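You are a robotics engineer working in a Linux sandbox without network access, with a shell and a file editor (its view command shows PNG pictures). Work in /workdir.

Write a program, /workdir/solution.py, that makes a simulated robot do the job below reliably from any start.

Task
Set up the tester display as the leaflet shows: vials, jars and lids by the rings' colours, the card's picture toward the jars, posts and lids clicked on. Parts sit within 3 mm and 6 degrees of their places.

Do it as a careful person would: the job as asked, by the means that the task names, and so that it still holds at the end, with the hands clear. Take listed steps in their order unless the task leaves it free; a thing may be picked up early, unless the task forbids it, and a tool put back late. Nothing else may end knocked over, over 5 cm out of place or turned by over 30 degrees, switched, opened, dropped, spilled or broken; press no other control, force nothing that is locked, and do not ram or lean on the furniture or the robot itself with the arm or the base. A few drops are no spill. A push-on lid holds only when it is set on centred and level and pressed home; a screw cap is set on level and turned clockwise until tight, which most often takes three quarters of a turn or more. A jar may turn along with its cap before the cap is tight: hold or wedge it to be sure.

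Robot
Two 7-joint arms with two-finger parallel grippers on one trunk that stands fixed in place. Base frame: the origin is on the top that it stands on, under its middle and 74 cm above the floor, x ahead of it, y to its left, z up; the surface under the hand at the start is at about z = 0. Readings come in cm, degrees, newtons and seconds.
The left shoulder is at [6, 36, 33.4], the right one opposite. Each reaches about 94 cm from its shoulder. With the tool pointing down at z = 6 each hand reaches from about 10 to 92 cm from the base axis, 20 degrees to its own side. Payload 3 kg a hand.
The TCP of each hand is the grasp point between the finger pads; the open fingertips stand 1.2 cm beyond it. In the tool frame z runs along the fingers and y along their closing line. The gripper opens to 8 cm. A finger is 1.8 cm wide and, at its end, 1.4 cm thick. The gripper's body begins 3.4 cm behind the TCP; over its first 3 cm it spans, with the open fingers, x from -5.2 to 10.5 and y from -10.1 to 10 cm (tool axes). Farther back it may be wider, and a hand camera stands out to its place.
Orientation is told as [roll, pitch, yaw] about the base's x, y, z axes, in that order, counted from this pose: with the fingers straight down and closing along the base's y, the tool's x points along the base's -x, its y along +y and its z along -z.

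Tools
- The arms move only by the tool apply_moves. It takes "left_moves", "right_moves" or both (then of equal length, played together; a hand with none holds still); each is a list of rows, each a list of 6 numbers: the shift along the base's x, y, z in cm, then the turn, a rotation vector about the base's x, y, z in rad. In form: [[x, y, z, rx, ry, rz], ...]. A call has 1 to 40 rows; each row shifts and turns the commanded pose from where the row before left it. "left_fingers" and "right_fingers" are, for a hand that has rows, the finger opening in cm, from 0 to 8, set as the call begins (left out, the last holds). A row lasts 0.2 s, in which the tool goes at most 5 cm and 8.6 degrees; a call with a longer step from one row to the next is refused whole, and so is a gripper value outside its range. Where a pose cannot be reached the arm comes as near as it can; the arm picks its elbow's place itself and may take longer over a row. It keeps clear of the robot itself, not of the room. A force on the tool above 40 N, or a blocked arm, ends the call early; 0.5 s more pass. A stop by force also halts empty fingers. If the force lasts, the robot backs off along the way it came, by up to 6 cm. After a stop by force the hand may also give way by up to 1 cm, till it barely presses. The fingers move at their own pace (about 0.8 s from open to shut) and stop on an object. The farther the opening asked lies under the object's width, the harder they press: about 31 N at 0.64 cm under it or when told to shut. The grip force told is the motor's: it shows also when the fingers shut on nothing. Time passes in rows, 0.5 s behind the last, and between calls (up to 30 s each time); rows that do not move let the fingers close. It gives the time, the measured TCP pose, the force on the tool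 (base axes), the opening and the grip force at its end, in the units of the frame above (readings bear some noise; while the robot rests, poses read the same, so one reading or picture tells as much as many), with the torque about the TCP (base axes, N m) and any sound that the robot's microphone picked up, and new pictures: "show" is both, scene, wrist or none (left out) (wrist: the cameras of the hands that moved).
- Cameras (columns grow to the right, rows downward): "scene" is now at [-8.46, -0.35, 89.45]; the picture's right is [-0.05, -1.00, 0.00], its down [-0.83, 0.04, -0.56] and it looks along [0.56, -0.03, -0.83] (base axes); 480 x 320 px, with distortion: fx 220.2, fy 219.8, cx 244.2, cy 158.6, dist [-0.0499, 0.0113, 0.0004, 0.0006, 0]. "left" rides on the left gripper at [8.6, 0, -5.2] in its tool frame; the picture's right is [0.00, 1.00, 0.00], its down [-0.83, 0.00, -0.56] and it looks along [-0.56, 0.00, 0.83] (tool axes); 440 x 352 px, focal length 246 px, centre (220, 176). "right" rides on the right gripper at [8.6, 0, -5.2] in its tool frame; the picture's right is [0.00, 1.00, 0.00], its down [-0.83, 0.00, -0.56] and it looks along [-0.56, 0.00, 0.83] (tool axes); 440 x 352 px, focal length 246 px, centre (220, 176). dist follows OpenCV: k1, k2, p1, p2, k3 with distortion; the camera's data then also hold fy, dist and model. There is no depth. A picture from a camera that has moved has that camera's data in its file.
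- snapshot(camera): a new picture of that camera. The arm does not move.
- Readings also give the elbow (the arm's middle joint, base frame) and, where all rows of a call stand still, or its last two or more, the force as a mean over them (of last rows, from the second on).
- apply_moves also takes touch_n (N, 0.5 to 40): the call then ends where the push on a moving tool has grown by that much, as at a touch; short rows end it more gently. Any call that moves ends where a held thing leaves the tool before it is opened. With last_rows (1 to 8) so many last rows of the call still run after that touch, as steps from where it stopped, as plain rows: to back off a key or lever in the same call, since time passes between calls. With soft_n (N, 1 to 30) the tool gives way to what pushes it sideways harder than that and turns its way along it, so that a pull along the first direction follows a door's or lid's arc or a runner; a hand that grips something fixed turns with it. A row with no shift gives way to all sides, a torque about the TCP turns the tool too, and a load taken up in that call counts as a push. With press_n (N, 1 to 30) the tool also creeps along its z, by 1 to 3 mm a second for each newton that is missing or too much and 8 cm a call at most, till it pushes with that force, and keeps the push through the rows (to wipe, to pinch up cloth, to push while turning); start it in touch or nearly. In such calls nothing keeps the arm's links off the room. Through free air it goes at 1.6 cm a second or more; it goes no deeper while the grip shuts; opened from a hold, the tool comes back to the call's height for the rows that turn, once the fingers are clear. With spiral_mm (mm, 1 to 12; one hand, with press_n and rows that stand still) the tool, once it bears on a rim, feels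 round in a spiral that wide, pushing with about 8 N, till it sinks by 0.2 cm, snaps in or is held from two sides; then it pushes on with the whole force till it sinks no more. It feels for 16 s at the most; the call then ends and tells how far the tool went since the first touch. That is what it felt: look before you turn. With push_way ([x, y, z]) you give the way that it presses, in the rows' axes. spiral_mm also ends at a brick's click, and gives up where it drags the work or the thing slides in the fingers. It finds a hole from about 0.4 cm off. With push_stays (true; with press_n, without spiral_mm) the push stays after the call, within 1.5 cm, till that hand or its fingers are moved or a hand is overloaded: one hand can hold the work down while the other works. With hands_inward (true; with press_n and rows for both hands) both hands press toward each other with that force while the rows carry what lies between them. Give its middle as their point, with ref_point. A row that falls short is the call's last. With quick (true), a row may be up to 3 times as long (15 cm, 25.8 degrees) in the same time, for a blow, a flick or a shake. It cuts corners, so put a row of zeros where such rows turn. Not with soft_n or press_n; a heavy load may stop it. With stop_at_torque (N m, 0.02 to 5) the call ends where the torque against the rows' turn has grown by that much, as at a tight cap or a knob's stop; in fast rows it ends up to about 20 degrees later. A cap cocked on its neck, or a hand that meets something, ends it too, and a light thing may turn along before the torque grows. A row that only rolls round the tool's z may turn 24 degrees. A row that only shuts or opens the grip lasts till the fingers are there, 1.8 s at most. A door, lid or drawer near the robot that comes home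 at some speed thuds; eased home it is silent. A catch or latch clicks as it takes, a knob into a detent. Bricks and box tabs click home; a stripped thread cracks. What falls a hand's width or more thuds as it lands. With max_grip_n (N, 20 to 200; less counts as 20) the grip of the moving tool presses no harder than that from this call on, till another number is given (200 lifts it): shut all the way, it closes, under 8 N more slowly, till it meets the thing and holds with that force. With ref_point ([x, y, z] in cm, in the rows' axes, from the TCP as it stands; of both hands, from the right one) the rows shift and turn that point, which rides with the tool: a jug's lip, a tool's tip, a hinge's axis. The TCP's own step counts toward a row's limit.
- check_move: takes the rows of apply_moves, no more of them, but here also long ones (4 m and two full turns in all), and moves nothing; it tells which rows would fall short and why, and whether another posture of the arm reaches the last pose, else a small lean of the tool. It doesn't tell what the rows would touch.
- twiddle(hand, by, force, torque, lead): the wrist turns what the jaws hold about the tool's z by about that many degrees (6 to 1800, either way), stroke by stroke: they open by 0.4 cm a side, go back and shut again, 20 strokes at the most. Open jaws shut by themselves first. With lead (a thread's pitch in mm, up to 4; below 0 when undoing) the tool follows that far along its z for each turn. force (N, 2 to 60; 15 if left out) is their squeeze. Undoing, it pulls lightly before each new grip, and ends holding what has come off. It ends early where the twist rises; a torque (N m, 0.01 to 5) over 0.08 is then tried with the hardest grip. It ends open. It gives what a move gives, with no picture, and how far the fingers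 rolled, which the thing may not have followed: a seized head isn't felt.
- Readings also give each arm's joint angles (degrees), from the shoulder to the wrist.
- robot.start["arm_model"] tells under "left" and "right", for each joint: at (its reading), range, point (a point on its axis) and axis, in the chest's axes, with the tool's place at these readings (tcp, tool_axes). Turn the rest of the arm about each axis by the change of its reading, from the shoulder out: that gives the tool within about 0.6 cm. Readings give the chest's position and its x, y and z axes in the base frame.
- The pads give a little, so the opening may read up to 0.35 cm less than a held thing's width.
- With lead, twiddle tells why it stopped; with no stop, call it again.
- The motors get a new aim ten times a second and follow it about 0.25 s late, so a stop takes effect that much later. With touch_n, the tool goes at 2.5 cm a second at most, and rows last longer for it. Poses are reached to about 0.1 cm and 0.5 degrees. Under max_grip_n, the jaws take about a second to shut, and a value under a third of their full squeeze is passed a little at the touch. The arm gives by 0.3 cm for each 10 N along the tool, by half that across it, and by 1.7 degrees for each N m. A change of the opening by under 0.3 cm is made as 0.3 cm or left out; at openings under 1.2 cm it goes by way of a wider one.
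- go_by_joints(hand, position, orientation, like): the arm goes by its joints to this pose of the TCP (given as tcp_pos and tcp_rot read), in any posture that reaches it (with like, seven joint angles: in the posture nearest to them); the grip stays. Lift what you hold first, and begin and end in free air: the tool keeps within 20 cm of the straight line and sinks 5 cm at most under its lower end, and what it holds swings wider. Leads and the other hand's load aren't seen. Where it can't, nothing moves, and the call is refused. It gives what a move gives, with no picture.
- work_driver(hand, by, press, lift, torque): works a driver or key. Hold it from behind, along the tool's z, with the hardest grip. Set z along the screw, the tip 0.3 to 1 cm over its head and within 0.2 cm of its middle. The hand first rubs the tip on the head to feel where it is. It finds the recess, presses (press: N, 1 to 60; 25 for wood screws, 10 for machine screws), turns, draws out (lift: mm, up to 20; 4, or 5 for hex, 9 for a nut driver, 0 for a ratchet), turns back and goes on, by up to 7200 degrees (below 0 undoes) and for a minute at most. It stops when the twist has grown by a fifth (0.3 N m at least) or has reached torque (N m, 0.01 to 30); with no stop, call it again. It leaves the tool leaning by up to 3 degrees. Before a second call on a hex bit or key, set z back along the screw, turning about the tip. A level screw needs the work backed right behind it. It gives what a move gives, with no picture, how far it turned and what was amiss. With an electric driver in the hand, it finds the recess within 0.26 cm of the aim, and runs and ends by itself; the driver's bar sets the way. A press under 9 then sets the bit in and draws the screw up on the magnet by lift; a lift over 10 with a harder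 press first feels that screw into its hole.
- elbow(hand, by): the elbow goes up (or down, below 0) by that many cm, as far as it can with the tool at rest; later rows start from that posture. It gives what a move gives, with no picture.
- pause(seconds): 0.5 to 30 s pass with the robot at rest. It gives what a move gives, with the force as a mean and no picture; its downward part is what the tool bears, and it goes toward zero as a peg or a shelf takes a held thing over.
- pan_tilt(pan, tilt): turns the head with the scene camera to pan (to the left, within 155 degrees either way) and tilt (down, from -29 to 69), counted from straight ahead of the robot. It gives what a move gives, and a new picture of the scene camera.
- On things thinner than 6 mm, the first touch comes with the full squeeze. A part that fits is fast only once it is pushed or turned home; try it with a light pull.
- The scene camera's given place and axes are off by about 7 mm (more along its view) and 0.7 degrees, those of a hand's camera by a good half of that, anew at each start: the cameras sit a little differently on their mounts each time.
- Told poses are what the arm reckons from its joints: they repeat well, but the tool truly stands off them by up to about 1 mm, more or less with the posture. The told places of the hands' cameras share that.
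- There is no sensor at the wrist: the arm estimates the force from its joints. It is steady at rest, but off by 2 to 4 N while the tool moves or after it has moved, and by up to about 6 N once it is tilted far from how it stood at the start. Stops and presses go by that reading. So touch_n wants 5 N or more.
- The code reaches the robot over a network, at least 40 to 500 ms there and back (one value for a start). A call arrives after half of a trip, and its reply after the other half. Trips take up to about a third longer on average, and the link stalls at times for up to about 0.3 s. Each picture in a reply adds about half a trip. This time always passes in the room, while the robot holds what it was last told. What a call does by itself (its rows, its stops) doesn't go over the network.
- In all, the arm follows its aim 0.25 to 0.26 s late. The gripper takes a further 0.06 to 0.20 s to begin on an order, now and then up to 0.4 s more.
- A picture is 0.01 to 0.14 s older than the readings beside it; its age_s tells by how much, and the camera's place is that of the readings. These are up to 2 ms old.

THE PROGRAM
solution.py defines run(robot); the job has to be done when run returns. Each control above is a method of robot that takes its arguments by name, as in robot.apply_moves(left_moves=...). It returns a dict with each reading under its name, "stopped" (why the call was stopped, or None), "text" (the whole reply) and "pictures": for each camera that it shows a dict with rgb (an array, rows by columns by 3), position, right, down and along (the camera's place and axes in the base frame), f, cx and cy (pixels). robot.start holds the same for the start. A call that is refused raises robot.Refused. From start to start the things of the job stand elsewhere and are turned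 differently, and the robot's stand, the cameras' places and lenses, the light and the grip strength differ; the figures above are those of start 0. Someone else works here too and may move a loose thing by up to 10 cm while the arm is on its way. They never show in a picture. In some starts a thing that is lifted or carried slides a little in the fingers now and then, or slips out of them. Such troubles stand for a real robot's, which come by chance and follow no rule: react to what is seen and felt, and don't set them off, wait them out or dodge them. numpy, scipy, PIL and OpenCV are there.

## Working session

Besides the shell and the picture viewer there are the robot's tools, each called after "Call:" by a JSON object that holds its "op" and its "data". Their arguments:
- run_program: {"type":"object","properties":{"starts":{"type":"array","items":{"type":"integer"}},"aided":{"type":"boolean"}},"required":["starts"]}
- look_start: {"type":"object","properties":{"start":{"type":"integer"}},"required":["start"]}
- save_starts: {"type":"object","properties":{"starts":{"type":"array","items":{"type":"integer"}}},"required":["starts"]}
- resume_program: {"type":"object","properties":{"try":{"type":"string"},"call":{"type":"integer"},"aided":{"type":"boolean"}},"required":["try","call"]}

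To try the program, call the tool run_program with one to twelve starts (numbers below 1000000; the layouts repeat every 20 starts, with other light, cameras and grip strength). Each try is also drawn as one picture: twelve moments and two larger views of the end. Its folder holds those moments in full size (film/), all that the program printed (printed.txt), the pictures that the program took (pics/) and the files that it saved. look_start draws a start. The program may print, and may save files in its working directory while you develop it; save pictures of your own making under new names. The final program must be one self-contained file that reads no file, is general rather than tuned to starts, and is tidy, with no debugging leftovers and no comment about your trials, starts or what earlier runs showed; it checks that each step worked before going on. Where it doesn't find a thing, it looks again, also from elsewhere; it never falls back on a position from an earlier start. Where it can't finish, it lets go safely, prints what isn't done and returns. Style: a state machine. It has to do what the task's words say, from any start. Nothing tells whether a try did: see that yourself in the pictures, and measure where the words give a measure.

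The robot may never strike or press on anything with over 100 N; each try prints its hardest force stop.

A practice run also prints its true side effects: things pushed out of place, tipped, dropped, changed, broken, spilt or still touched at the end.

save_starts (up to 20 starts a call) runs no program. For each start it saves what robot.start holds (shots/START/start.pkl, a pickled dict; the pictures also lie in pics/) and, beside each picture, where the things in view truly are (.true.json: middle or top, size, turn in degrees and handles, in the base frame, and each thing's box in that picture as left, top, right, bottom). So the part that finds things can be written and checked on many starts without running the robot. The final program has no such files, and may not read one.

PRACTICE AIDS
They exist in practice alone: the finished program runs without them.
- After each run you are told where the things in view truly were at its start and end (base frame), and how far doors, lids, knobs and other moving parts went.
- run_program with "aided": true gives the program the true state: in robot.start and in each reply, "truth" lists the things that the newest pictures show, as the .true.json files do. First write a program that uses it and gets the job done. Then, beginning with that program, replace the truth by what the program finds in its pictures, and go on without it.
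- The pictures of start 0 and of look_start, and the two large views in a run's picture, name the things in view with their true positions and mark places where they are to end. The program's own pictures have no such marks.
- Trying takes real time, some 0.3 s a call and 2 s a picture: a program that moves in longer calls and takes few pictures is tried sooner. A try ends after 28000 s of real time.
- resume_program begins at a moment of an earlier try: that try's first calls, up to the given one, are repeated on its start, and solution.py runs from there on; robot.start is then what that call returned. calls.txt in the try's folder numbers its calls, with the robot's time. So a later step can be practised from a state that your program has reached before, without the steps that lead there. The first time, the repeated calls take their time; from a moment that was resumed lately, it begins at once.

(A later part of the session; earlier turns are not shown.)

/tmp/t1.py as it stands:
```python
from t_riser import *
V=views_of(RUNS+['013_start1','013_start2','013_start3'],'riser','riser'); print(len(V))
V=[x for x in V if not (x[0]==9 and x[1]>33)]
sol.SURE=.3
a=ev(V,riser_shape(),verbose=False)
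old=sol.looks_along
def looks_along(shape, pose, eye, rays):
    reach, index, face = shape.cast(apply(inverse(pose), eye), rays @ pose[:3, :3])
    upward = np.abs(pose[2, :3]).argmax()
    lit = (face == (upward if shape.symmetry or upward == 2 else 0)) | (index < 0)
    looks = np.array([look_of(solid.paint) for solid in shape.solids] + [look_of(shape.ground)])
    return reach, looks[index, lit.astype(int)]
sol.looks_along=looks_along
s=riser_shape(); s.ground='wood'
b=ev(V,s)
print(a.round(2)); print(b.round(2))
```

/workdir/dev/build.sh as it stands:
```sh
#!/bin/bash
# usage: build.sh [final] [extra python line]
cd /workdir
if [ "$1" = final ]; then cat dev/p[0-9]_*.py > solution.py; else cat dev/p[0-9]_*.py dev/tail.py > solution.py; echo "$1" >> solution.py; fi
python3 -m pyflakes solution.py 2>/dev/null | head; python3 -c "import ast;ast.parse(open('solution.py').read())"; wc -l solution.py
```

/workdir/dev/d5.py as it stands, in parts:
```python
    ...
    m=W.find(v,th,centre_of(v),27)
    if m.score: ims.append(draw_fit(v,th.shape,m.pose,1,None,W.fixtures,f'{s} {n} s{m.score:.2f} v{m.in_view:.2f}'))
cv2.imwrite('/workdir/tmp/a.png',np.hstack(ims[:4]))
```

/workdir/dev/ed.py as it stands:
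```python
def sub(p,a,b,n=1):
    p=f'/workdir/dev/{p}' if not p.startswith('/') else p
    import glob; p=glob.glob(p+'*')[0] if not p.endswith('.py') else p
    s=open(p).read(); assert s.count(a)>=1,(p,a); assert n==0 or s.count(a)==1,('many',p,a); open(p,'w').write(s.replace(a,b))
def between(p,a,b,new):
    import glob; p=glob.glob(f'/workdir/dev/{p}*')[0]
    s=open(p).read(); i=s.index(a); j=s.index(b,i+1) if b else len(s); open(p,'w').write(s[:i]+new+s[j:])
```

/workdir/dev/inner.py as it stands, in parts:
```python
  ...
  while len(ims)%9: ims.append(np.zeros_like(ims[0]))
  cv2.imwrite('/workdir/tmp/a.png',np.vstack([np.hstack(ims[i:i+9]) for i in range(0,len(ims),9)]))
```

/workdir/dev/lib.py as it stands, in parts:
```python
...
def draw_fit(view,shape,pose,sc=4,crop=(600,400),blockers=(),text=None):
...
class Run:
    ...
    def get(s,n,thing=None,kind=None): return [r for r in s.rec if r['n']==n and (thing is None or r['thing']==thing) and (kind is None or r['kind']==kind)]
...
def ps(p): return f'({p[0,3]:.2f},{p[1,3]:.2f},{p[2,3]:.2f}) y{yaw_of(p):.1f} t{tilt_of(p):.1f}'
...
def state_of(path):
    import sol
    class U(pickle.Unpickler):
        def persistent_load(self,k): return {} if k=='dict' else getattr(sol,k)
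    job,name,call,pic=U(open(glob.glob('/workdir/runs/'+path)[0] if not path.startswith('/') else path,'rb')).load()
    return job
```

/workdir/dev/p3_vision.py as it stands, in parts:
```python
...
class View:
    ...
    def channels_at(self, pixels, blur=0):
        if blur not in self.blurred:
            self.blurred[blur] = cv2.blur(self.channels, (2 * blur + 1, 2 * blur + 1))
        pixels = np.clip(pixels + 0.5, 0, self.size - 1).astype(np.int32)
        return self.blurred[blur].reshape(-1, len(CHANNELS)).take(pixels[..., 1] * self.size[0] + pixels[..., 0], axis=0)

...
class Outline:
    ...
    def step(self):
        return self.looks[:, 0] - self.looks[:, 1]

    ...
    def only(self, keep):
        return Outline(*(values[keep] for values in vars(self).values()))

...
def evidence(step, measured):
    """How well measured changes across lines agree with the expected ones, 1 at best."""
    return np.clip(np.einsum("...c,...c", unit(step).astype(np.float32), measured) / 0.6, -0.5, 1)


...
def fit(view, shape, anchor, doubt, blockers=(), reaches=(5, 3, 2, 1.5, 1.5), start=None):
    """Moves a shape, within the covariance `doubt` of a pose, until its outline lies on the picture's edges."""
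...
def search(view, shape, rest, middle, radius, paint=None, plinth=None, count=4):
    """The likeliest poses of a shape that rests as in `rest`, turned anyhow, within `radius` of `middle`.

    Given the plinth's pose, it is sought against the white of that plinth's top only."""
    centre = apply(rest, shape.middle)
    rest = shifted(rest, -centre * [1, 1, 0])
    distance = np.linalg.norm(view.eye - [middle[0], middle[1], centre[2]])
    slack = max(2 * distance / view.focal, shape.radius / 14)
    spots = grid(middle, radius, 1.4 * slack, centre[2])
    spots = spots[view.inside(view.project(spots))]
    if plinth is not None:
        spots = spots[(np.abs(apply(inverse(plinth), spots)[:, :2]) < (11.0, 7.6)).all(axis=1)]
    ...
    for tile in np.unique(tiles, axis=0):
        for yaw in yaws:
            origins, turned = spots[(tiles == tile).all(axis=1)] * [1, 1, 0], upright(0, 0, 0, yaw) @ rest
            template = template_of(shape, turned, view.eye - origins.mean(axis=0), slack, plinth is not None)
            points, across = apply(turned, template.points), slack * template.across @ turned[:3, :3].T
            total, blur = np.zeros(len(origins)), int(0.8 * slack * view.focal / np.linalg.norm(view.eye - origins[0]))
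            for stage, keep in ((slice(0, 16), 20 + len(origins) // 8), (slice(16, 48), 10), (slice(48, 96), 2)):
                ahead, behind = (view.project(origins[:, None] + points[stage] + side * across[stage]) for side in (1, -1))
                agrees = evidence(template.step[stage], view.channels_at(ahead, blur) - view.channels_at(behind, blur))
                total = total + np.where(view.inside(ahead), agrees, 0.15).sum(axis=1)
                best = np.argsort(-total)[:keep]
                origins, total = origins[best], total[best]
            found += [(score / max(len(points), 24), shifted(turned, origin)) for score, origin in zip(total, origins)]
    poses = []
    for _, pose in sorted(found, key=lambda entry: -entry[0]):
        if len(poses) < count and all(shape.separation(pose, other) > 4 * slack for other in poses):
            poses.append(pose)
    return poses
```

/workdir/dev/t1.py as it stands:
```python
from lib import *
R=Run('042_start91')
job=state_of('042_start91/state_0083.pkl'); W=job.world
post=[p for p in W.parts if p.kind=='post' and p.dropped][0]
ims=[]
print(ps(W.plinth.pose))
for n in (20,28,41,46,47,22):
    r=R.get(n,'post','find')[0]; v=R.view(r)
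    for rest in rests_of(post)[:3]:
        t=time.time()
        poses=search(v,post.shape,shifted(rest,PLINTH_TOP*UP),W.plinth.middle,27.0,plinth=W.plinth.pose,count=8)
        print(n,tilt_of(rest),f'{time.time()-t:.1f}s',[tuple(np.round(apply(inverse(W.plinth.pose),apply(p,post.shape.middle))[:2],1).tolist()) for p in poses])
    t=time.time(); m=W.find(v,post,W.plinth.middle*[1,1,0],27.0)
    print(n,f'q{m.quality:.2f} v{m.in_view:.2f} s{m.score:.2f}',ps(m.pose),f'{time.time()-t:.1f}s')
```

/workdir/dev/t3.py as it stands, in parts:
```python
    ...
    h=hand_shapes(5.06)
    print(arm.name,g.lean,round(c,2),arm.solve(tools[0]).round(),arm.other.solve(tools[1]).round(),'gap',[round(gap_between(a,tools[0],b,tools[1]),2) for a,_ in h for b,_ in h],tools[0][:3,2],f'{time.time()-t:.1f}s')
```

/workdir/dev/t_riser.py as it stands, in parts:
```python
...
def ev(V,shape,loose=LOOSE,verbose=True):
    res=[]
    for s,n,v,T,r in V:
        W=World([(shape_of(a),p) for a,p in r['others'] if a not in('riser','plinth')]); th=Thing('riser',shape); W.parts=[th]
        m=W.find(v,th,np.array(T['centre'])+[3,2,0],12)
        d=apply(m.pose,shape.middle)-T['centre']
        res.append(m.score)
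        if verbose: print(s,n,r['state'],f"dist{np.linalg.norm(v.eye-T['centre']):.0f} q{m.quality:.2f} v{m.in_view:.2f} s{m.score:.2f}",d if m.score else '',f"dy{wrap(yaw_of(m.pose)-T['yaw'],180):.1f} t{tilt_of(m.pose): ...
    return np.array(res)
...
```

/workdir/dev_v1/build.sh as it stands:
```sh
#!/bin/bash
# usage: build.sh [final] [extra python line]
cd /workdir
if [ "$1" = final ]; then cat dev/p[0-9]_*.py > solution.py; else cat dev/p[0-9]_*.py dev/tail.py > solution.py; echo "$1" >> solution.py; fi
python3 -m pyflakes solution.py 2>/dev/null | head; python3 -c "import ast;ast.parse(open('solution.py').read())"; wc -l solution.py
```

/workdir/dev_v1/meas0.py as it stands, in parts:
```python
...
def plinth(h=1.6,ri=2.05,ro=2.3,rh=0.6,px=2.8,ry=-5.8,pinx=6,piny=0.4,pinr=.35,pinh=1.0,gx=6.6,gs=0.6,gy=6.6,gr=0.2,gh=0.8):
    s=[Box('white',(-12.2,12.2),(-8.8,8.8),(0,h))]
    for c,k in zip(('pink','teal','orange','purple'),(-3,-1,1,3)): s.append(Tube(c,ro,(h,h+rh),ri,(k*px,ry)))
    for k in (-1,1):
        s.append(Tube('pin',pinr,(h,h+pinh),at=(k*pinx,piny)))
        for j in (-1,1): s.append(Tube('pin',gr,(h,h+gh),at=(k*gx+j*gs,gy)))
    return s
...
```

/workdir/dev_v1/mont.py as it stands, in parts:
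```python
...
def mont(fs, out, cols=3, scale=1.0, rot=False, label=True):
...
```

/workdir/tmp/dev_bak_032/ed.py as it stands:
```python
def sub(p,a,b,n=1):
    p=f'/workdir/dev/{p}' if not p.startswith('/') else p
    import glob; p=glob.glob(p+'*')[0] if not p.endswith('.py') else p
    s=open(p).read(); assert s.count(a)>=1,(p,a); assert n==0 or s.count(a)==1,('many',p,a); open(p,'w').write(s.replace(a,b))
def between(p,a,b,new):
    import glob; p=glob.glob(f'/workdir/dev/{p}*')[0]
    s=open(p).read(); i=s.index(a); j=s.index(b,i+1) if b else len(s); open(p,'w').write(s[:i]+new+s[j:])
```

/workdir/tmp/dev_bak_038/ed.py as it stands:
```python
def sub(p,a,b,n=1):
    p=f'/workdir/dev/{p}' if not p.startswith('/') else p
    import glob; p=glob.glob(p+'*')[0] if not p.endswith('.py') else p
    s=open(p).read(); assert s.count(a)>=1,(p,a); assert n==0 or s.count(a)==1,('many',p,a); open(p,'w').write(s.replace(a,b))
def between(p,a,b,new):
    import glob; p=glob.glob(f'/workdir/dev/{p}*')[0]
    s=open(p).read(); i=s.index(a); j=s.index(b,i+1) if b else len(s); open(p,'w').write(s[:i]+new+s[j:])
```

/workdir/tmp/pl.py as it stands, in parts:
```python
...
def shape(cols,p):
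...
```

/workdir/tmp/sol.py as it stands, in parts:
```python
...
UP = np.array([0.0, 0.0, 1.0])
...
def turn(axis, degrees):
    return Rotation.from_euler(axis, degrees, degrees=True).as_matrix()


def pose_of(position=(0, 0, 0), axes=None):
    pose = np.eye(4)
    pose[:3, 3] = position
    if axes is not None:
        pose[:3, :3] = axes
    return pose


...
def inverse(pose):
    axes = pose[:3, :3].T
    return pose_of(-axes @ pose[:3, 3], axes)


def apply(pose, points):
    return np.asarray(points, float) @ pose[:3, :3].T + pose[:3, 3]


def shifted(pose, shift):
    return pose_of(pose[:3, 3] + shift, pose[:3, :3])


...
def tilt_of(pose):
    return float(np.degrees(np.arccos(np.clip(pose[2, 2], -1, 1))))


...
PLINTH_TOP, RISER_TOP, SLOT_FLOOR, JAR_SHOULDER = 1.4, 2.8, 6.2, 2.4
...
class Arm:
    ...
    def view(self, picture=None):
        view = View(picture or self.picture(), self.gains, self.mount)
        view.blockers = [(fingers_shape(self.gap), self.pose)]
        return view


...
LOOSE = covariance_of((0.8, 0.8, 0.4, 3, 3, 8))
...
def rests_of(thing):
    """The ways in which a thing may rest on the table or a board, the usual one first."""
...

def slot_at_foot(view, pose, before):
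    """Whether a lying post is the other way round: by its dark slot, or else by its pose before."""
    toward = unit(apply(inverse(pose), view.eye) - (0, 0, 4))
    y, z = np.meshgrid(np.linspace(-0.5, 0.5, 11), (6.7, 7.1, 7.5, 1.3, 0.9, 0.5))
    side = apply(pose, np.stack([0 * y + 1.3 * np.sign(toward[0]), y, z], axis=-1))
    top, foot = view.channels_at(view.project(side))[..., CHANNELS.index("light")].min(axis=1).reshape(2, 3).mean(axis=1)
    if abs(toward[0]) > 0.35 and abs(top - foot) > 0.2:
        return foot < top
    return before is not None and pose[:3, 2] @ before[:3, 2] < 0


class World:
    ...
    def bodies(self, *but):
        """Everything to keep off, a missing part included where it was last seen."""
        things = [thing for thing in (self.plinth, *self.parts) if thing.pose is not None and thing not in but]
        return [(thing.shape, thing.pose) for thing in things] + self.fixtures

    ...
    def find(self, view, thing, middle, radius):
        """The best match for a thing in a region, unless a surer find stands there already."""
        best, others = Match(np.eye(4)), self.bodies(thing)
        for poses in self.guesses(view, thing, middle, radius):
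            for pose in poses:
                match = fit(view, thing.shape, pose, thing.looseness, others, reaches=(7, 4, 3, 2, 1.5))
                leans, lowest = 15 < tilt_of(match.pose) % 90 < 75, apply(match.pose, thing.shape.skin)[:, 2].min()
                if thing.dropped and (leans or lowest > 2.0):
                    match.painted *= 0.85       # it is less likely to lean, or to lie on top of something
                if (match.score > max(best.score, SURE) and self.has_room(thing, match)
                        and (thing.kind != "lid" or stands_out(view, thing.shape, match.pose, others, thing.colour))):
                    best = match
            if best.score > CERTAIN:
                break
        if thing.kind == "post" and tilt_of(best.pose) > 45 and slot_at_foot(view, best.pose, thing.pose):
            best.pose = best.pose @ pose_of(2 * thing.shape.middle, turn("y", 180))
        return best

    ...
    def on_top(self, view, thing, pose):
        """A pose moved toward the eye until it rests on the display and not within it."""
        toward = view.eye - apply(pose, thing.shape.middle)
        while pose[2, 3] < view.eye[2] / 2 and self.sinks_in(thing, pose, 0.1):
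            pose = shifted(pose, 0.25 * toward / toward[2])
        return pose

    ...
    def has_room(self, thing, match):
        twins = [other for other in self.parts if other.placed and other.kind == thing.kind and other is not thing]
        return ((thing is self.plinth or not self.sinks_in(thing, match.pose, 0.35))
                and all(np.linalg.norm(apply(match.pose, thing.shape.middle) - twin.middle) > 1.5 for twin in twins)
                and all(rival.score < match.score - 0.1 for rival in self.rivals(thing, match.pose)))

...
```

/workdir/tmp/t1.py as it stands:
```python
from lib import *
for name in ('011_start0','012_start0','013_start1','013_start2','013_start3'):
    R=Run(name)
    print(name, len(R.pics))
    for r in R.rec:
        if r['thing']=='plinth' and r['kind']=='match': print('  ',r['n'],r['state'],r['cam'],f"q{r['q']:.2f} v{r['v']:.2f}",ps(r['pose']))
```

```bash
cd /workdir/dev && cat > e1.py <<'EOF'
from ed import *
sub('p3','''                agrees = evidence(template.step[stage], view.channels_at(ahead, blur) - view.channels_at(behind, blur))
''','''                change = view.channels_at(ahead, blur) - view.channels_at(behind, blur)
                agrees = evidence(template.step[stage], change if plinth is None else 3 * change)
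''')
sub('p3','''it is sought against the white of that plinth's top only."""''','''it is sought only on that plinth's white top, against which faint edges count in full."""''')
EOF
python3 e1.py; python3 t1.py
```

```text
(52.05,-7.02,-0.00) y151.0 t0.0
20 0.0 0.4s [(-7.1, -7.0), (-6.9, -6.4), (8.0, 0.4), (6.9, -1.2), (2.9, -1.9), (-7.2, -7.6), (3.5, -2.1), (6.9, -0.2)]
20 89.99999999999999 0.9s [(-7.5, -7.2), (4.6, -2.0), (-5.9, -4.8), (6.9, -2.7), (5.1, -4.7), (-10.3, -6.8), (5.4, -2.6), (5.7, -1.4)]
20 89.99999999999999 0.9s [(5.3, -2.0), (5.7, -1.8), (-0.6, -4.2), (8.1, -3.4), (-0.7, -5.8), (10.2, -6.3), (8.3, -2.8), (-6.2, -5.8)]
20 q0.76 v1.00 s0.76 (44.30,-2.60,2.65) y88.9 t87.6 30.1s
28 0.0 0.2s [(9.1, -7.5), (4.6, -7.0), (7.8, -5.2), (9.6, -7.3), (5.8, -7.0), (7.9, -7.6), (8.3, -5.0), (7.1, -3.8)]
28 89.99999999999999 0.4s [(5.3, -2.7), (5.3, -2.7), (5.6, -3.2), (5.6, -3.2), (6.1, -2.9), (6.4, -4.6), (5.8, -2.4), (6.7, -6.3)]
28 89.99999999999999 0.4s [(5.5, -2.2), (5.5, -2.2), (5.3, -2.9), (5.3, -2.9), (5.0, -2.4), (8.4, -6.3), (5.2, -1.7), (6.5, -2.9)]
28 q0.74 v1.00 s0.74 (44.34,-2.82,2.21) y86.1 t88.0 10.4s
41 0.0 0.1s [(6.2, -7.1), (4.8, 6.8), (4.8, 6.8), (3.8, 7.5), (7.6, -6.3), (9.9, -7.0), (8.1, -6.1), (6.2, -7.1)]
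41 89.99999999999999 0.3s [(5.7, -2.4), (5.5, -3.1), (5.0, -3.4), (5.2, -2.6), (4.6, -1.6), (3.5, -4.3), (6.0, -2.9), (6.9, -5.7)]
41 89.99999999999999 0.3s [(5.4, -2.1), (4.4, -2.6), (2.3, -3.8), (2.0, -0.7), (5.6, -7.3), (5.2, -2.9), (5.7, -2.6), (2.2, -1.2)]
41 q0.80 v0.81 s0.73 (44.35,-2.43,2.60) y82.9 t90.7 10.6s
46 0.0 0.1s [(2.1, -6.4), (3.0, -6.6), (3.0, -6.6), (0.8, -6.5), (0.8, -6.5), (-10.4, 3.8), (-10.0, 6.8), (-10.7, 5.7)]
46 89.99999999999999 0.4s [(4.7, -2.7), (4.7, -2.7), (1.3, -1.7), (5.1, -4.6), (0.5, -1.5), (1.6, -2.3), (5.8, -2.1), (5.3, -3.8)]
46 89.99999999999999 0.4s [(5.5, -1.7), (5.5, -1.7), (5.2, -1.2), (5.0, -4.8), (1.2, -7.0), (0.7, -7.3), (2.1, -2.2), (1.3, -1.9)]
46 q0.75 v1.00 s0.75 (44.15,-2.67,2.36) y88.6 t85.4 11.8s
47 0.0 0.0s []
47 89.99999999999999 0.0s []
47 89.99999999999999 0.0s []
47 q0.00 v0.00 s0.00 (0.00,0.00,0.00) y0.0 t0.0 4.0s
22 0.0 0.0s []
22 89.99999999999999 0.0s []
22 89.99999999999999 0.0s []
22 q0.00 v0.00 s0.00 (0.00,0.00,0.00) y0.0 t0.0 4.4s
```

```bash
cd /workdir/dev && sed -n 305,322p p3_vision.py && sed -n 348,390p p3_vision.py && sed -n 170,212p p5_world.py && ./build.sh "_RESUME='/workdir/runs/042_start91/state_0083.pkl'; _STOP = lambda job, name: job.setbacks > 10 or (name == 'choose_part' and all(p.placed for p in job.world.parts if p.kind == 'post'))"; sed -n 80,86p /workdir/runs/042_start91/calls.txt | cut -c1-160
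```

```text
def template_of(shape, pose, eye, slack, on_white):
    """A thinned outline for searching, kept for eyes that look from about the same direction."""
    toward = apply(inverse(pose), eye) - shape.middle
    key = (np.abs(pose[2, :3]).argmax(), round(np.degrees(np.arctan2(toward[1], toward[0])) / 15), round(np.log(slack) * 3),
           round(np.degrees(np.arccos(unit(toward)[2])) / 8), round(np.log(np.linalg.norm(toward)) * 4), on_white)
    if key not in shape.templates:
        outline = outline_of(shape, pose, eye, slack, 0.7 * slack)
        if on_white:
            outline.looks[np.isinf(outline.depth)] = look_of("white")[1]
            outline = outline.distinct()
        draw = np.random.default_rng(0).random(len(outline.matters)) ** (1 / outline.matters)
        shape.templates[key] = outline.only(np.argsort(-draw)[:96])
    return shape.templates[key]


def grid(middle, radius, step, height):
    return places


def search(view, shape, rest, middle, radius, paint=None, plinth=None, count=4):
    """The likeliest poses of a shape that rests as in `rest`, turned anyhow, within `radius` of `middle`.

    Given the plinth's pose, it is sought only on that plinth's white top, against which faint edges count in full."""
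    centre = apply(rest, shape.middle)
    rest = shifted(rest, -centre * [1, 1, 0])
    distance = np.linalg.norm(view.eye - [middle[0], middle[1], centre[2]])
    slack = max(2 * distance / view.focal, shape.radius / 14)
    spots = grid(middle, radius, 1.4 * slack, centre[2])
    spots = spots[view.inside(view.project(spots))]
    if plinth is not None:
        spots = spots[(np.abs(apply(inverse(plinth), spots)[:, :2]) < (11.0, 7.6)).all(axis=1)]
        spots = spots[view.meets(spots, view.blockers)[0] > 0]
    if paint is not None:
        spots = spots[view.near_paint(spots, paint, shape.half[:2].max() * view.focal / distance)]
    period = shape.symmetry if abs(rest[2, 2]) > 0.999 else 360
    span = np.linalg.norm(apply(rest, shape.skin)[:, :2], axis=1).max()
    yaws = np.linspace(0, period, max(1, int(np.radians(period) * span / slack / 1.2)), endpoint=False)
    tiles = np.floor(spots[:, :2] / (0.3 * distance))
    found = []
    for tile in np.unique(tiles, axis=0):
        for yaw in yaws:
            origins, turned = spots[(tiles == tile).all(axis=1)] * [1, 1, 0], upright(0, 0, 0, yaw) @ rest
            template = template_of(shape, turned, view.eye - origins.mean(axis=0), slack, plinth is not None)
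            points, across = apply(turned, template.points), slack * template.across @ turned[:3, :3].T
            total, blur = np.zeros(len(origins)), int(0.8 * slack * view.focal / np.linalg.norm(view.eye - origins[0]))
            for stage, keep in ((slice(0, 16), 20 + len(origins) // 8), (slice(16, 48), 10), (slice(48, 96), 2)):
                ahead, behind = (view.project(origins[:, None] + points[stage] + side * across[stage]) for side in (1, -1))
                change = view.channels_at(ahead, blur) - view.channels_at(behind, blur)
                agrees = evidence(template.step[stage], change if plinth is None else 3 * change)
                total = total + np.where(view.inside(ahead), agrees, 0.15).sum(axis=1)
                best = np.argsort(-total)[:keep]
                origins, total = origins[best], total[best]
            found += [(score / max(len(points), 24), shifted(turned, origin)) for score, origin in zip(total, origins)]
    poses = []
    for _, pose in sorted(found, key=lambda entry: -entry[0]):
        if len(poses) < count and all(shape.separation(pose, other) > 4 * slack for other in poses):
            poses.append(pose)
    return poses
    def guesses(self, view, thing, middle, radius):
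        """Poses to try, for one way of resting after another. Only a dropped part can lie on the display."""
        known = [] if thing.pose is None else [thing.pose, thing.seat_pose()] if thing.dropped else [thing.pose]
        if thing.kind in RIMS:
            places = search_rims(view, RIMS[thing.kind], BOARD_TOP + 2 * thing.shape.half[2], middle, radius)
            flips = range(0, thing.shape.symmetry, 180)
            yield known + [upright(x, y, BOARD_TOP, yaw + flip) for x, y, yaw in places for flip in flips]
        elif thing is self.plinth:
            poses = search(view, thing.shape.core, np.eye(4), middle, radius)
            yield [pose @ upright(0, 0, 0, flip) for pose in poses for flip in (0, 180)]
        else:
            for rest in rests_of(thing):
                poses = search(view, thing.shape, rest, middle, radius, thing.colour)
                if thing.dropped and not thing.colour:
                    poses += search(view, thing.shape, shifted(rest, PLINTH_TOP * UP), middle, radius, plinth=self.plinth.pose)
                yield known + [self.on_top(view, thing, pose) if thing.dropped else pose for pose in poses]
                known = []

    def on_top(self, view, thing, pose):
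        """A pose moved toward the eye until it rests on the display and not within it."""
        toward = view.eye - apply(pose, thing.shape.middle)
        while pose[2, 3] < view.eye[2] / 2 and self.sinks_in(thing, pose, 0.1):
            pose = shifted(pose, 0.25 * toward / toward[2])
        return pose

    def sinks_in(self, thing, pose, depth):
        display = [other for other in (self.plinth, *self.parts) if other is self.plinth or other.placed]
        return any(gap_between(thing.shape, pose, other.shape.core if thing.dropped else other.shape, other.pose, 0.0) < -depth
                   for other in display if other is not thing)

    def rivals(self, thing, pose):
        """The loose parts that are thought to stand where a thing is seen."""
        return [other for other in self.parts if other is not thing and other.score and not other.placed
                and (gap_between(thing.shape, pose, other.shape, other.pose, 0.0) < -0.35
                     or np.linalg.norm(apply(pose, thing.shape.middle) - other.middle) < 1.5)]

    def has_room(self, thing, match):
        twins = [other for other in self.parts if other.placed and other.kind == thing.kind and other is not thing]
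        return ((thing is self.plinth or not self.sinks_in(thing, match.pose, 0.35))
                and all(np.linalg.norm(apply(match.pose, thing.shape.middle) - twin.middle) > 1.5 for twin in twins)
                and all(rival.score < match.score - 0.1 for rival in self.rivals(thing, match.pose)))

    def adopt(self, thing, match):
2288 solution.py
80 153.5 s apply_moves
81 154.3 s apply_moves
82 155.8 s apply_moves
83 158.5 s apply_moves
84 161.7 s go_by_joints
85 164.5 s go_by_joints
86 165.7 s apply_moves
```

Call:
{"op": "resume_program", "data": {"try": "042_start91", "call": 83}}

```text
start 91: the program ran to its end; ended at 567 s after 106 calls; force stops 0; side effects: none; picture: runs/043_start91/film.png
truly, at the start (base frame, cm): display plinth middle [52.1, -6.9, 1.3], turned 151.0 degrees; display riser middle [42.4, -34.0, 2.6], turned -85.0 degrees; header card middle [36.2, -37.5, 4.8], turned 90.0 degrees; pink serum vial middle [55.1, -33.4, 3.8], turned 84.0 degrees; pink cream jar middle [64.9, 20.2, 1.6], turned -37.0 degrees; teal serum vial middle [60.1, -49.4, 3.8], turned -54.0 degrees; teal cream jar middle [59.0, 22.7, 2.2], turned 90.0 degrees; orange serum vial middle [57.2, -27.2, 3.8], turned -109.0 degrees; orange cream jar middle [52.0, 15.5, 2.2], turned 90.0 degrees; purple serum vial middle [65.6, -38.5, 3.2], turned 116.0 degrees; purple cream jar middle [52.8, 24.5, 2.2], turned -142.0 degrees; card post middle [41.0, 30.5, 4.6], turned 90.0 degrees; card post middle [52.0, 30.5, 4.6], turned 90.0 degrees; pink jar lid middle [38.0, 22.7, 1.3], turned 90.0 degrees; teal jar lid middle [38.0, 15.5, 1.3], turned 90.0 degrees; orange jar lid middle [45.0, 22.7, 1.3], turned 90.0 degrees
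truly, at the end (base frame, cm): display plinth middle [51.8, -6.9, 1.3], turned 150.0 degrees; display riser middle [42.4, -34.0, 2.6], turned -85.0 degrees; header card middle [36.2, -37.5, 4.8], turned 90.0 degrees; pink serum vial middle [55.1, -33.4, 3.8], turned 84.0 degrees; pink cream jar middle [64.9, 20.2, 1.6], turned -37.0 degrees; teal serum vial middle [60.1, -49.4, 3.8], turned -54.0 degrees; teal cream jar middle [59.0, 22.7, 2.2], turned 90.0 degrees; orange serum vial middle [57.2, -27.2, 3.8], turned -109.0 degrees; orange cream jar middle [52.0, 15.5, 2.2], turned 90.0 degrees; purple serum vial middle [65.6, -38.5, 3.2], turned 116.0 degrees; purple cream jar middle [52.8, 24.5, 2.2], turned -142.0 degrees; card post middle [54.3, -16.6, 5.4], turned 151.0 degrees; card post middle [42.1, -9.6, 5.4], turned 150.0 degrees; pink jar lid middle [38.0, 22.7, 1.3], turned 90.0 degrees; teal jar lid middle [38.0, 15.5, 1.3], turned 90.0 degrees; orange jar lid middle [45.0, 22.7, 1.3], turned 90.0 degrees
post: set
post: set
stopped early
calls 189 pics 23 sim 567s real 764s
```

```bash
cd /workdir && grep -n "TROUBLE\|==\|find.*post\|plan post" runs/043_start91/log.txt | cut -c1-190
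```

```text
1:[ 83     0s r 131] == find_parts post 
6:[ 87   166s r 165]   find 1 post q0.00 v0.00 
9:[ 87   166s r 189]   find 1 post q0.00 v0.00 
17:[ 93   205s r 237]   find 3 post q0.00 v0.00 
24:[ 98   233s r 278]   find 4 post q0.00 v0.00 
30:[102   261s r 321]   find 5 post q0.00 v0.00 
36:[106   288s r 358]   find 6 post q0.00 v0.00 
42:[110   314s r 395]   find 7 post q0.00 v0.00 
49:[115   343s r 435]   find 8 post q0.00 v0.00 
57:[119   366s r 471]   find 9 post q0.00 v0.00 
64:[124   394s r 501]   find 10 post q0.82 v1.00 (44.23,-2.80,2.86) y89.9 t88.9
66:[124   394s r 502]   find 10 post q0.83 v1.00 (44.19,-2.90,3.02) y-90.3 t88.5
68:[124   394s r 502] == choose_part post 
69:[124   394s r 502]   plan post (40.96,30.51,0.57) y90.2 t0.1 ('right', (6.0, 1.8, 0.0, 0.0, 0.0, 0.0, 0.0), 90, -29, np.float64(1.0)) 0.1s
70:[124   394s r 503]   plan post (44.23,-2.80,2.86) y-90.1 t88.9 ('left', (6.0, 2.6, 0, 90, 43, 0.72, 1.2), 0, -119, np.float64(4.59)) 0.2s
71:[124   394s r 503] == size_up post 
77:[129   412s r 519]   find 11 post q0.83 v1.00 (44.32,-2.52,2.43) y-92.0 t85.8
78:[129   412s r 519] == approach post 
79:[129   412s r 519]   plan post (44.32,-2.52,2.43) y-92.0 t85.8 ('right', (6.0, 2.6, 0, 90, -70, 0.72, 1.1), 178, 61, np.float64(5.22)) 0.2s
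86:[134   424s r 529]   plan post (44.33,-2.62,2.38) y-91.5 t85.3 ('right', (6.0, 2.6, 0, 90, -70, 0.72, 1.1), 178, 61, np.float64(5.13)) 0.1s
90:[136   427s r 568]   find 13 post q0.67 v1.00 (44.34,-2.67,2.44) y-91.3 t85.3
91:[136   427s r 568] == grasp post 
95:[139   461s r 593] == carry post 
98:[141   468s r 606] == align post 
112:[148   484s r 642] == insert post 
116:[151   491s r 653] == press post h0.06 off [0.03 0.01]
120:[154   496s r 662] == release post h-0.09 off [-0.06 -0.01]
123:[156   499s r 665] == verify post h-0.18 off [-0.08 -0.08]
133:[162   509s r 675] == choose_part post 
134:[162   509s r 675]   plan post (40.96,30.51,0.57) y90.2 t0.1 ('right', (6.0, 1.8, 0.0, 0.0, 0.0, 0.0, 0.0), 90, 151, np.float64(1.06)) 0.0s
135:[162   509s r 675] == approach post 
136:[162   509s r 675]   plan post (40.96,30.51,0.57) y90.2 t0.1 ('right', (6.0, 1.8, 0.0, 0.0, 0.0, 0.0, 0.0), 90, 151, np.float64(1.06)) 0.0s
143:[167   520s r 683]   plan post (40.96,30.48,0.54) y90.2 t0.1 ('right', (6.0, 1.8, 0.0, 0.0, 0.0, 0.0, 0.0), 90, 151, np.float64(1.06)) 0.0s
147:[169   522s r 686] == grasp post 
151:[172   527s r 692] == carry post 
154:[174   532s r 700] == align post 
162:[177   535s r 705] == insert post 
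169:[182   558s r 748] == press post h-0.01 off [-0.39  0.1 ]
174:[186   564s r 760] == release post h-0.12 off [-0.44  0.04]
177:[188   567s r 763] == verify post h-0.09 off [-0.51  0.02]
181:[189   567s r 764] == choose_part post 
```

View /workdir/runs/043_start91/film.png

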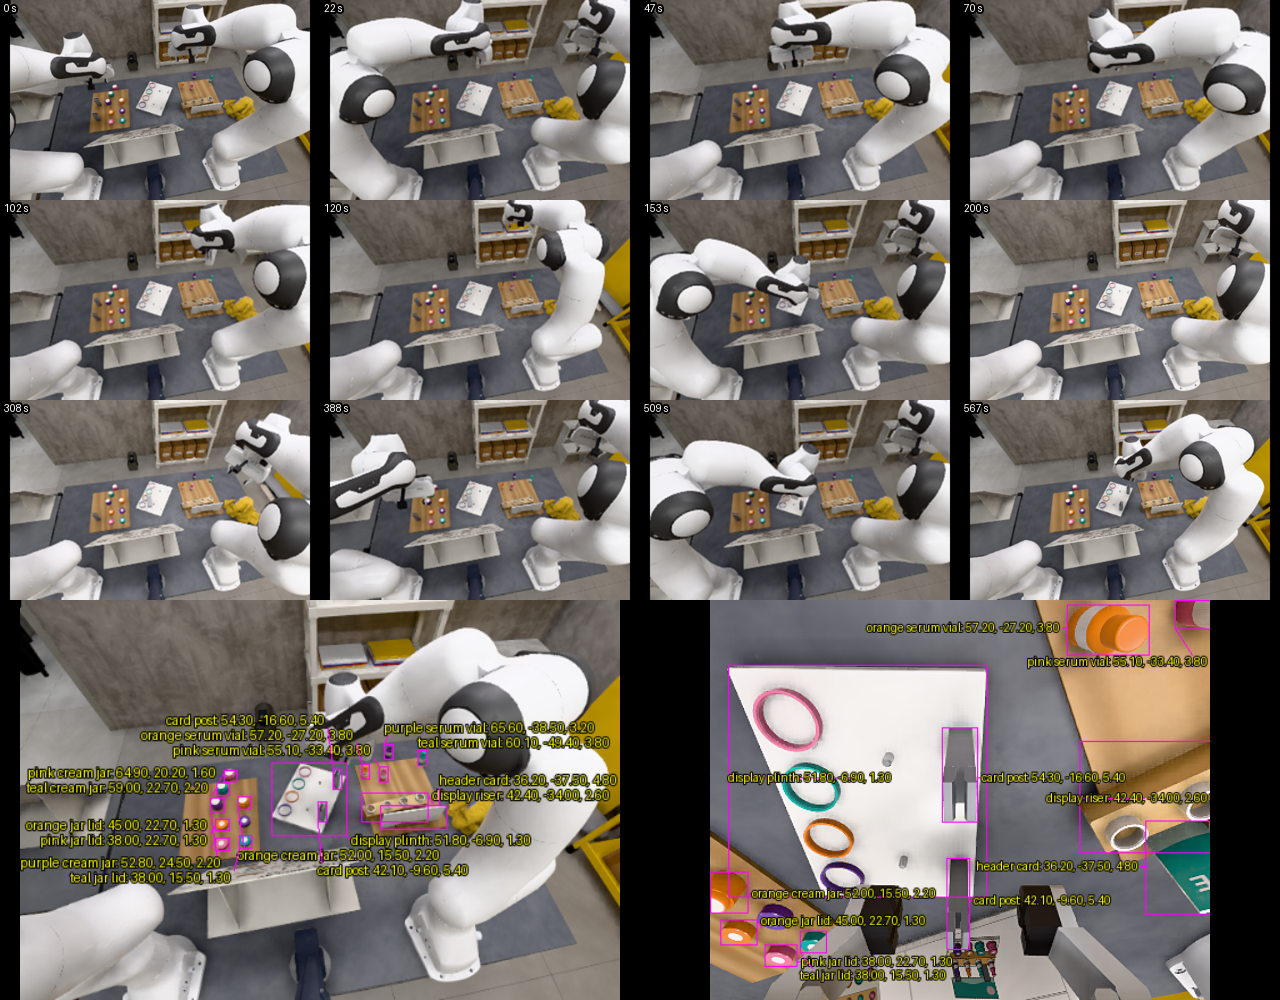

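```bash
cd /workdir/dev && sed -n 154,180p ../runs/043_start91/log.txt | cut -c1-260; cat > t1.py <<'EOF'
from lib import *
R=Run('043_start91')
job=state_of('042_start91/state_0083.pkl'); W=job.world
post=[p for p in W.parts if p.kind=='post' and p.dropped][0]
print(len(R.pics), R.pics[0], post.middle)
ims=[]
true=R.get(11,'post','find')[0]['pose']
for n in (1,3,4,5,6,7,8,9,10):
    r=R.get(n,'post','find')[0]; v=R.view(r)
    m=fit(v,post.shape,true,LOOSE,W.bodies(post),reaches=(7,4,3,2,1.5))
    print(n,f'q{m.quality:.2f} v{m.in_view:.2f} p{m.painted:.2f} s{m.score:.2f}',ps(m.pose),apply(m.pose,post.shape.skin)[:,2].min(), W.has_room(post,m))
    if n==1:
        for rest in rests_of(post)[:3]:
            poses=search(v,post.shape,shifted(rest,PLINTH_TOP*UP),post.middle*[1,1,0],27.0,plinth=W.plinth.pose,count=8)
            print(n,tilt_of(rest),[tuple(np.round(apply(inverse(W.plinth.pose),apply(p,post.shape.middle))[:2],1).tolist()) for p in poses])
            for p in poses[:4]:
                q=W.on_top(v,post,p); m=fit(v,post.shape,q,LOOSE,W.bodies(post),reaches=(7,4,3,2,1.5))
                print('    ',ps(p),ps(q),f'q{m.quality:.2f} v{m.in_view:.2f} p{m.painted:.2f} s{m.score:.2f}',ps(m.pose))
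EOF
python3 t1.py
```

```text
[174   532s r 700] == align post 
[175   532s r 700]     pic 21 right
[175   532s r 700]   held post q0.85 v0.70 meas [-0.01  0.   -0.11  0.22  0.31 -0.06] sd [0.11 0.08 0.09 0.57 0.59 0.68] used [-0.02  0.01 -0.09  0.06  0.11 -0.01]
[175   532s r 700]   match 21 plinth q0.98 v0.84 (51.98,-7.07,0.05) y151.5 t0.3 d [-0.   -0.15  0.06]
[176   535s r 704]     apply r 10 {'touch_n': 15} [54.84, -16.54, 9.08] [0.4, 0.0, 151.5] F [1.7, 0.8, 1.6] g 1.8 J [21, 21, 1, 132, -2, 28, -129] ez 60.09  
[177   535s r 705]     pic 22 right
[177   535s r 705]   held post q0.86 v0.69 meas [ 0.01  0.    0.    0.24  0.31 -0.02] sd [0.11 0.08 0.09 0.58 0.59 0.68] used [ 0.    0.    0.    0.05  0.07 -0.  ]
[177   535s r 705]   match 22 plinth q0.98 v0.66 (51.97,-7.07,0.05) y151.5 t0.2 d [-0.01 -0.   -0.  ]
[177   535s r 705] == insert post 
[178   536s r 707]     apply r 1  [54.84, -16.53, 8.6] [0.4, 0.0, 151.5] F [1.7, 0.5, 3.0] g 1.8 J [20, 21, 1, 132, -2, 27, -128] ez 59.89  
[179   537s r 708]     apply r 1  [54.83, -16.63, 8.46] [0.4, 0.0, 151.5] F [1.9, 0.7, 2.8] g 1.8 J [20, 21, 1, 132, -2, 27, -129] ez 59.8  
[180   539s r 710]     apply r 7 {'touch_n': 7.0} [54.82, -16.58, 8.12] [0.4, 0.0, 151.5] F [1.8, 0.9, 2.2] g 1.8 J [20, 22, 1, 132, -2, 27, -128] ez 59.6 STOP stopped in row 4 (right hand): the force on the tool changed by as much as was asked; the commanded 
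[181   556s r 745]     apply r 1 {'press_n': 10, 'push_way': [0, 0, -1], 'spiral_mm': 3} [54.52, -16.48, 7.29] [-0.3, 0.2, 152.0] F [5.6, 1.7, 9.4] g 1.8 J [18, 23, 3, 132, -3, 24, -128] ez 59.41  
[181   556s r 745]       TEXT ger_gap: 1.8 | right_finger_force: 36.9 | right_joint angles: [18.3, 22.8, 3.3, 132.5, -3.0, 24.4, -127.9] | right_elbow: [24.7, -29.3, 59.41] | right joints allow a turn about the tool's z of: [290.0, -120.0] | the right tool wen
[182   558s r 748]     apply r 3 {'press_n': 2, 'push_way': [0, 0, -1]} [54.36, -16.52, 7.3] [0.1, 0.0, 151.4] F [4.4, 2.8, 3.2] g 1.8 J [18, 23, 3, 133, -3, 25, -127] ez 59.41  
[182   558s r 748] == press post h-0.01 off [-0.39  0.1 ]
[183   560s r 751]     apply r 6 {'press_n': 11, 'push_way': [0, 0, -1]} [54.34, -16.53, 7.29] [0.1, 0.0, 151.4] F [3.0, 2.9, 10.0] g 1.8 J [18, 23, 3, 133, -3, 25, -127] ez 59.41  
[184   561s r 754]     apply r 6 {'press_n': 17, 'push_way': [0, 0, -1]} [54.4, -16.53, 7.27] [0.2, 0.0, 151.5] F [0.5, 2.0, 17.4] g 1.8 J [18, 23, 3, 132, -3, 25, -127] ez 59.39  
[185   563s r 757]     apply r 6 {'press_n': 22, 'push_way': [0, 0, -1]} [54.4, -16.56, 7.19] [0.1, -0.2, 151.4] F [-1.4, 0.5, 21.4] g 1.8 J [18, 23, 3, 132, -3, 25, -128] ez 59.3  HEARD snap
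[186   564s r 760]     apply r 4 {'press_n': 2, 'push_way': [0, 0, -1]} [54.33, -16.59, 7.19] [0.1, -0.2, 151.3] F [4.3, 0.7, 2.1] g 1.8 J [18, 23, 3, 133, -3, 25, -127] ez 59.4  
[186   564s r 760] == release post h-0.12 off [-0.44  0.04]
[187   566s r 761]     apply r 1 {'right_fingers': 4.4} [54.26, -16.61, 7.22] [0.1, -0.2, 151.3] F [1.0, 1.8, 1.1] g 4.4 J [18, 23, 3, 133, -3, 25, -127] ez 59.4  
[188   567s r 763]     apply r 5  [54.19, -16.59, 16.44] [0.1, -0.2, 151.3] F [-0.5, -0.3, 1.0] g 4.4 J [17, 10, 5, 133, -1, 37, -128] ez 63.1  
[188   567s r 763] == verify post h-0.09 off [-0.51  0.02]
[189   567s r 763]     pic 23 right
[189   567s r 763]   match 23 plinth q1.00 v0.85 (51.70,-7.00,0.00) y150.5 t0.2 d [-0.27  0.07 -0.05]
[189   567s r 764]   match 23 post q0.92 v1.00 (54.24,-16.63,1.36) y151.3 t0.2 d [-0.06 -0.01 -0.05]
23 /workdir/runs/043_start91/pics/110_right.png [42.54 -9.47 13.17]
1 q0.79 v1.00 p1.00 s0.79 (44.38,-2.49,2.30) y-91.4 t85.9 1.289841774815852 True
1 0.0 [(8.5, 0.5), (-7.4, -6.3), (7.5, 0.5), (8.3, 0.9), (-3.6, -0.8), (10.1, -0.6), (-2.2, -0.5), (-7.3, -7.3)]
     (44.36,-3.36,1.70) y152.3 t0.0 (44.36,-3.36,1.70) y152.3 t0.0 q0.24 v1.00 p1.00 s0.24 (44.35,-3.45,1.85) y163.3 t1.2
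     (61.57,-5.08,1.70) y41.5 t0.0 (61.57,-5.08,1.70) y41.5 t0.0 q0.21 v0.16 p1.00 s0.08 (61.02,-5.26,1.60) y37.2 t0.3
     (45.22,-3.79,1.70) y0.0 t0.0 (45.22,-3.79,1.70) y0.0 t0.0 q0.24 v1.00 p1.00 s0.24 (44.90,-4.47,1.85) y-11.2 t7.7
     (44.36,-3.79,1.70) y55.4 t0.0 (44.36,-3.79,1.70) y55.4 t0.0 q0.31 v1.00 p1.00 s0.31 (44.94,-2.65,1.65) y43.7 t9.1
1 89.99999999999999 [(-10.4, -7.0), (-7.9, -7.1), (5.1, -4.8), (5.5, -1.1), (2.5, -2.8), (8.9, -0.2), (-0.3, -4.9), (-7.3, -7.3)]
     (63.07,-9.64,3.00) y67.8 t90.0 (63.07,-9.64,3.00) y67.8 t90.0 q0.16 v0.31 p1.00 s0.08 (63.85,-9.78,3.12) y-18.6 t90.0
     (59.01,-6.72,3.00) y31.3 t90.0 (59.01,-6.72,3.00) y31.3 t90.0 q0.26 v0.38 p1.00 s0.15 (59.48,-6.34,3.04) y34.7 t87.0
     (46.02,0.38,3.00) y-10.4 t90.0 (46.02,0.38,3.00) y-10.4 t90.0 q0.21 v1.00 p1.00 s0.21 (46.04,0.85,3.01) y25.5 t87.9
     (43.80,-3.36,3.00) y0.0 t90.0 (43.80,-3.36,3.00) y0.0 t90.0 q0.42 v1.00 p1.00 s0.42 (44.18,-3.14,3.00) y74.3 t87.5
1 89.99999999999999 [(5.9, -1.9), (-3.9, -6.4), (7.9, -2.8), (6.9, -2.8), (-0.7, -6.0), (-9.3, -6.4), (10.7, -5.2), (6.3, -1.7)]
     (51.80,-2.58,2.60) y-91.3 t90.0 (51.80,-2.58,2.60) y-91.3 t90.0 q0.51 v1.00 p1.00 s0.51 (52.28,-2.70,2.71) y-90.8 t91.6
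     (62.34,-2.05,2.60) y-71.0 t90.0 (62.34,-2.05,2.60) y-71.0 t90.0 q0.45 v1.00 p1.00 s0.45 (62.39,-3.17,2.63) y-80.4 t88.9
     (48.83,2.48,2.60) y-35.5 t90.0 (48.83,2.48,2.60) y-35.5 t90.0 q0.44 v1.00 p1.00 s0.44 (48.38,2.85,3.41) y-30.8 t93.0
     (50.47,1.33,2.60) y-50.7 t90.0 (50.47,1.33,2.60) y-50.7 t90.0 q0.19 v1.00 p1.00 s0.19 (50.08,1.69,2.66) y-48.0 t90.0
3 q0.00 v0.00 p0.00 s0.00 (44.32,-2.52,2.43) y-92.0 t85.8 1.444256422526568 True
4 q0.68 v0.73 p1.00 s0.58 (44.21,-2.62,2.39) y-85.9 t90.0 1.3562371988831665 True
5 q0.00 v0.00 p0.00 s0.00 (44.32,-2.52,2.43) y-92.0 t85.8 1.444256422526568 True
6 q0.00 v0.00 p0.00 s0.00 (44.32,-2.52,2.43) y-92.0 t85.8 1.444256422526568 True
7 q0.00 v0.00 p0.00 s0.00 (43.74,-3.97,2.42) y-78.2 t89.6 1.4923926740052096 True
8 q0.00 v0.00 p0.00 s0.00 (44.32,-2.52,2.43) y-92.0 t85.8 1.444256422526568 True
9 q0.97 v0.34 p1.00 s0.52 (44.60,-2.82,2.17) y-90.4 t85.2 1.1800747059220922 True
10 q0.82 v1.00 p1.00 s0.82 (44.25,-2.70,2.69) y-91.4 t86.3 1.6871270174588138 True
```

```bash
cd /workdir/dev && cat > e1.py <<'EOF'
from ed import *
sub('p5','''                if thing.dropped and not thing.colour:
                    poses += search(view, thing.shape, shifted(rest, PLINTH_TOP * UP), middle, radius, plinth=self.plinth.pose)
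''','''                if thing.dropped and thing.kind == "post":      # on white its ends look alike
                    faint = search(view, thing.shape, shifted(rest, PLINTH_TOP * UP), middle, radius, plinth=self.plinth.pose)
                    poses += faint + [end_for_end(thing, pose) for pose in faint if tilt_of(pose) > 80]
''')
sub('p5','''            best.pose = best.pose @ pose_of(2 * thing.shape.middle, turn("y", 180))
''','''            best.pose = end_for_end(thing, best.pose)
''')
sub('p5','''def slot_at_foot(view, pose, before):''','''def end_for_end(thing, pose):
    return pose @ pose_of(2 * thing.shape.middle, turn("y", 180))


def slot_at_foot(view, pose, before):''')
EOF
python3 e1.py; cat > t1.py <<'EOF'
from lib import *
job=state_of('042_start91/state_0083.pkl'); W=job.world
post=[p for p in W.parts if p.kind=='post' and p.dropped][0]
for name,ns in (('043_start91',(1,4,9,10)),('042_start91',(20,23,28,41))):
    R=Run(name)
    for n in ns:
        r=R.get(n,'post','find')[0]; v=R.view(r)
        t=time.time(); m=W.find(v,post,post.middle*[1,1,0],27.0)
        print(name,n,f'q{m.quality:.2f} v{m.in_view:.2f} s{m.score:.2f}',ps(m.pose),f'{time.time()-t:.1f}s')
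job=state_of('042_start91/state_0172.pkl'); W=job.world
post=[p for p in W.parts if p.kind=='post' and not p.placed][0]
R=Run('042_start91')
for n in (44,48):
    r=R.get(n,'post','find')[0]; v=R.view(r)
    m=W.find(v,post,W.plinth.middle*[1,1,0],27.0)
    print('twin',n,f'q{m.quality:.2f} v{m.in_view:.2f} s{m.score:.2f}',ps(m.pose))
EOF
python3 t1.py
```

```text
043_start91 1 q0.76 v1.00 s0.76 (44.34,-2.57,2.52) y89.0 t87.7 30.4s
043_start91 4 q0.00 v0.00 s0.00 (0.00,0.00,0.00) y0.0 t0.0 15.6s
043_start91 9 q0.81 v0.59 s0.60 (44.49,-2.84,2.18) y86.7 t89.9 9.1s
043_start91 10 q0.83 v1.00 s0.83 (44.22,-2.83,2.90) y90.0 t89.0 8.2s
042_start91 20 q0.76 v1.00 s0.76 (44.30,-2.59,2.64) y88.9 t87.5 22.9s
042_start91 23 q0.00 v0.00 s0.00 (0.00,0.00,0.00) y0.0 t0.0 8.1s
042_start91 28 q0.75 v1.00 s0.75 (44.35,-2.84,2.18) y86.7 t87.3 6.8s
042_start91 41 q0.81 v0.82 s0.76 (44.35,-2.68,2.36) y83.9 t89.9 10.3s
twin 44 q0.80 v0.91 s0.68 (50.04,-22.16,12.66) y46.2 t120.3
twin 48 q0.90 v1.00 s0.90 (44.22,-2.64,2.59) y89.7 t88.6
```

```bash
cd /workdir/dev && cat > t2.py <<'EOF'
from lib import *
job=state_of('042_start91/state_0172.pkl'); W=job.world
post=[p for p in W.parts if p.kind=='post' and not p.placed][0]
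R=Run('042_start91'); ims=[]
for n in (44,48):
    r=R.get(n,'post','find')[0]; v=R.view(r)
    m=W.find(v,post,W.plinth.middle*[1,1,0],27.0)
    print('twin',n,f'q{m.quality:.2f} v{m.in_view:.2f} s{m.score:.2f}',ps(m.pose), apply(m.pose,post.shape.skin)[:,2].min())
    ims.append(draw_fit(v,post.shape,m.pose,3,(500,400),W.bodies(post),f'{n} s{m.score:.2f}'))
mont(ims,'/workdir/tmp/a.png',2)
EOF
python3 t2.py
```

```text
twin 44 q0.80 v0.91 s0.68 (50.04,-22.16,12.66) y46.2 t120.3 7.4457144906115085
twin 48 q0.90 v1.00 s0.90 (44.22,-2.64,2.59) y89.7 t88.6 1.5716697271222848
```

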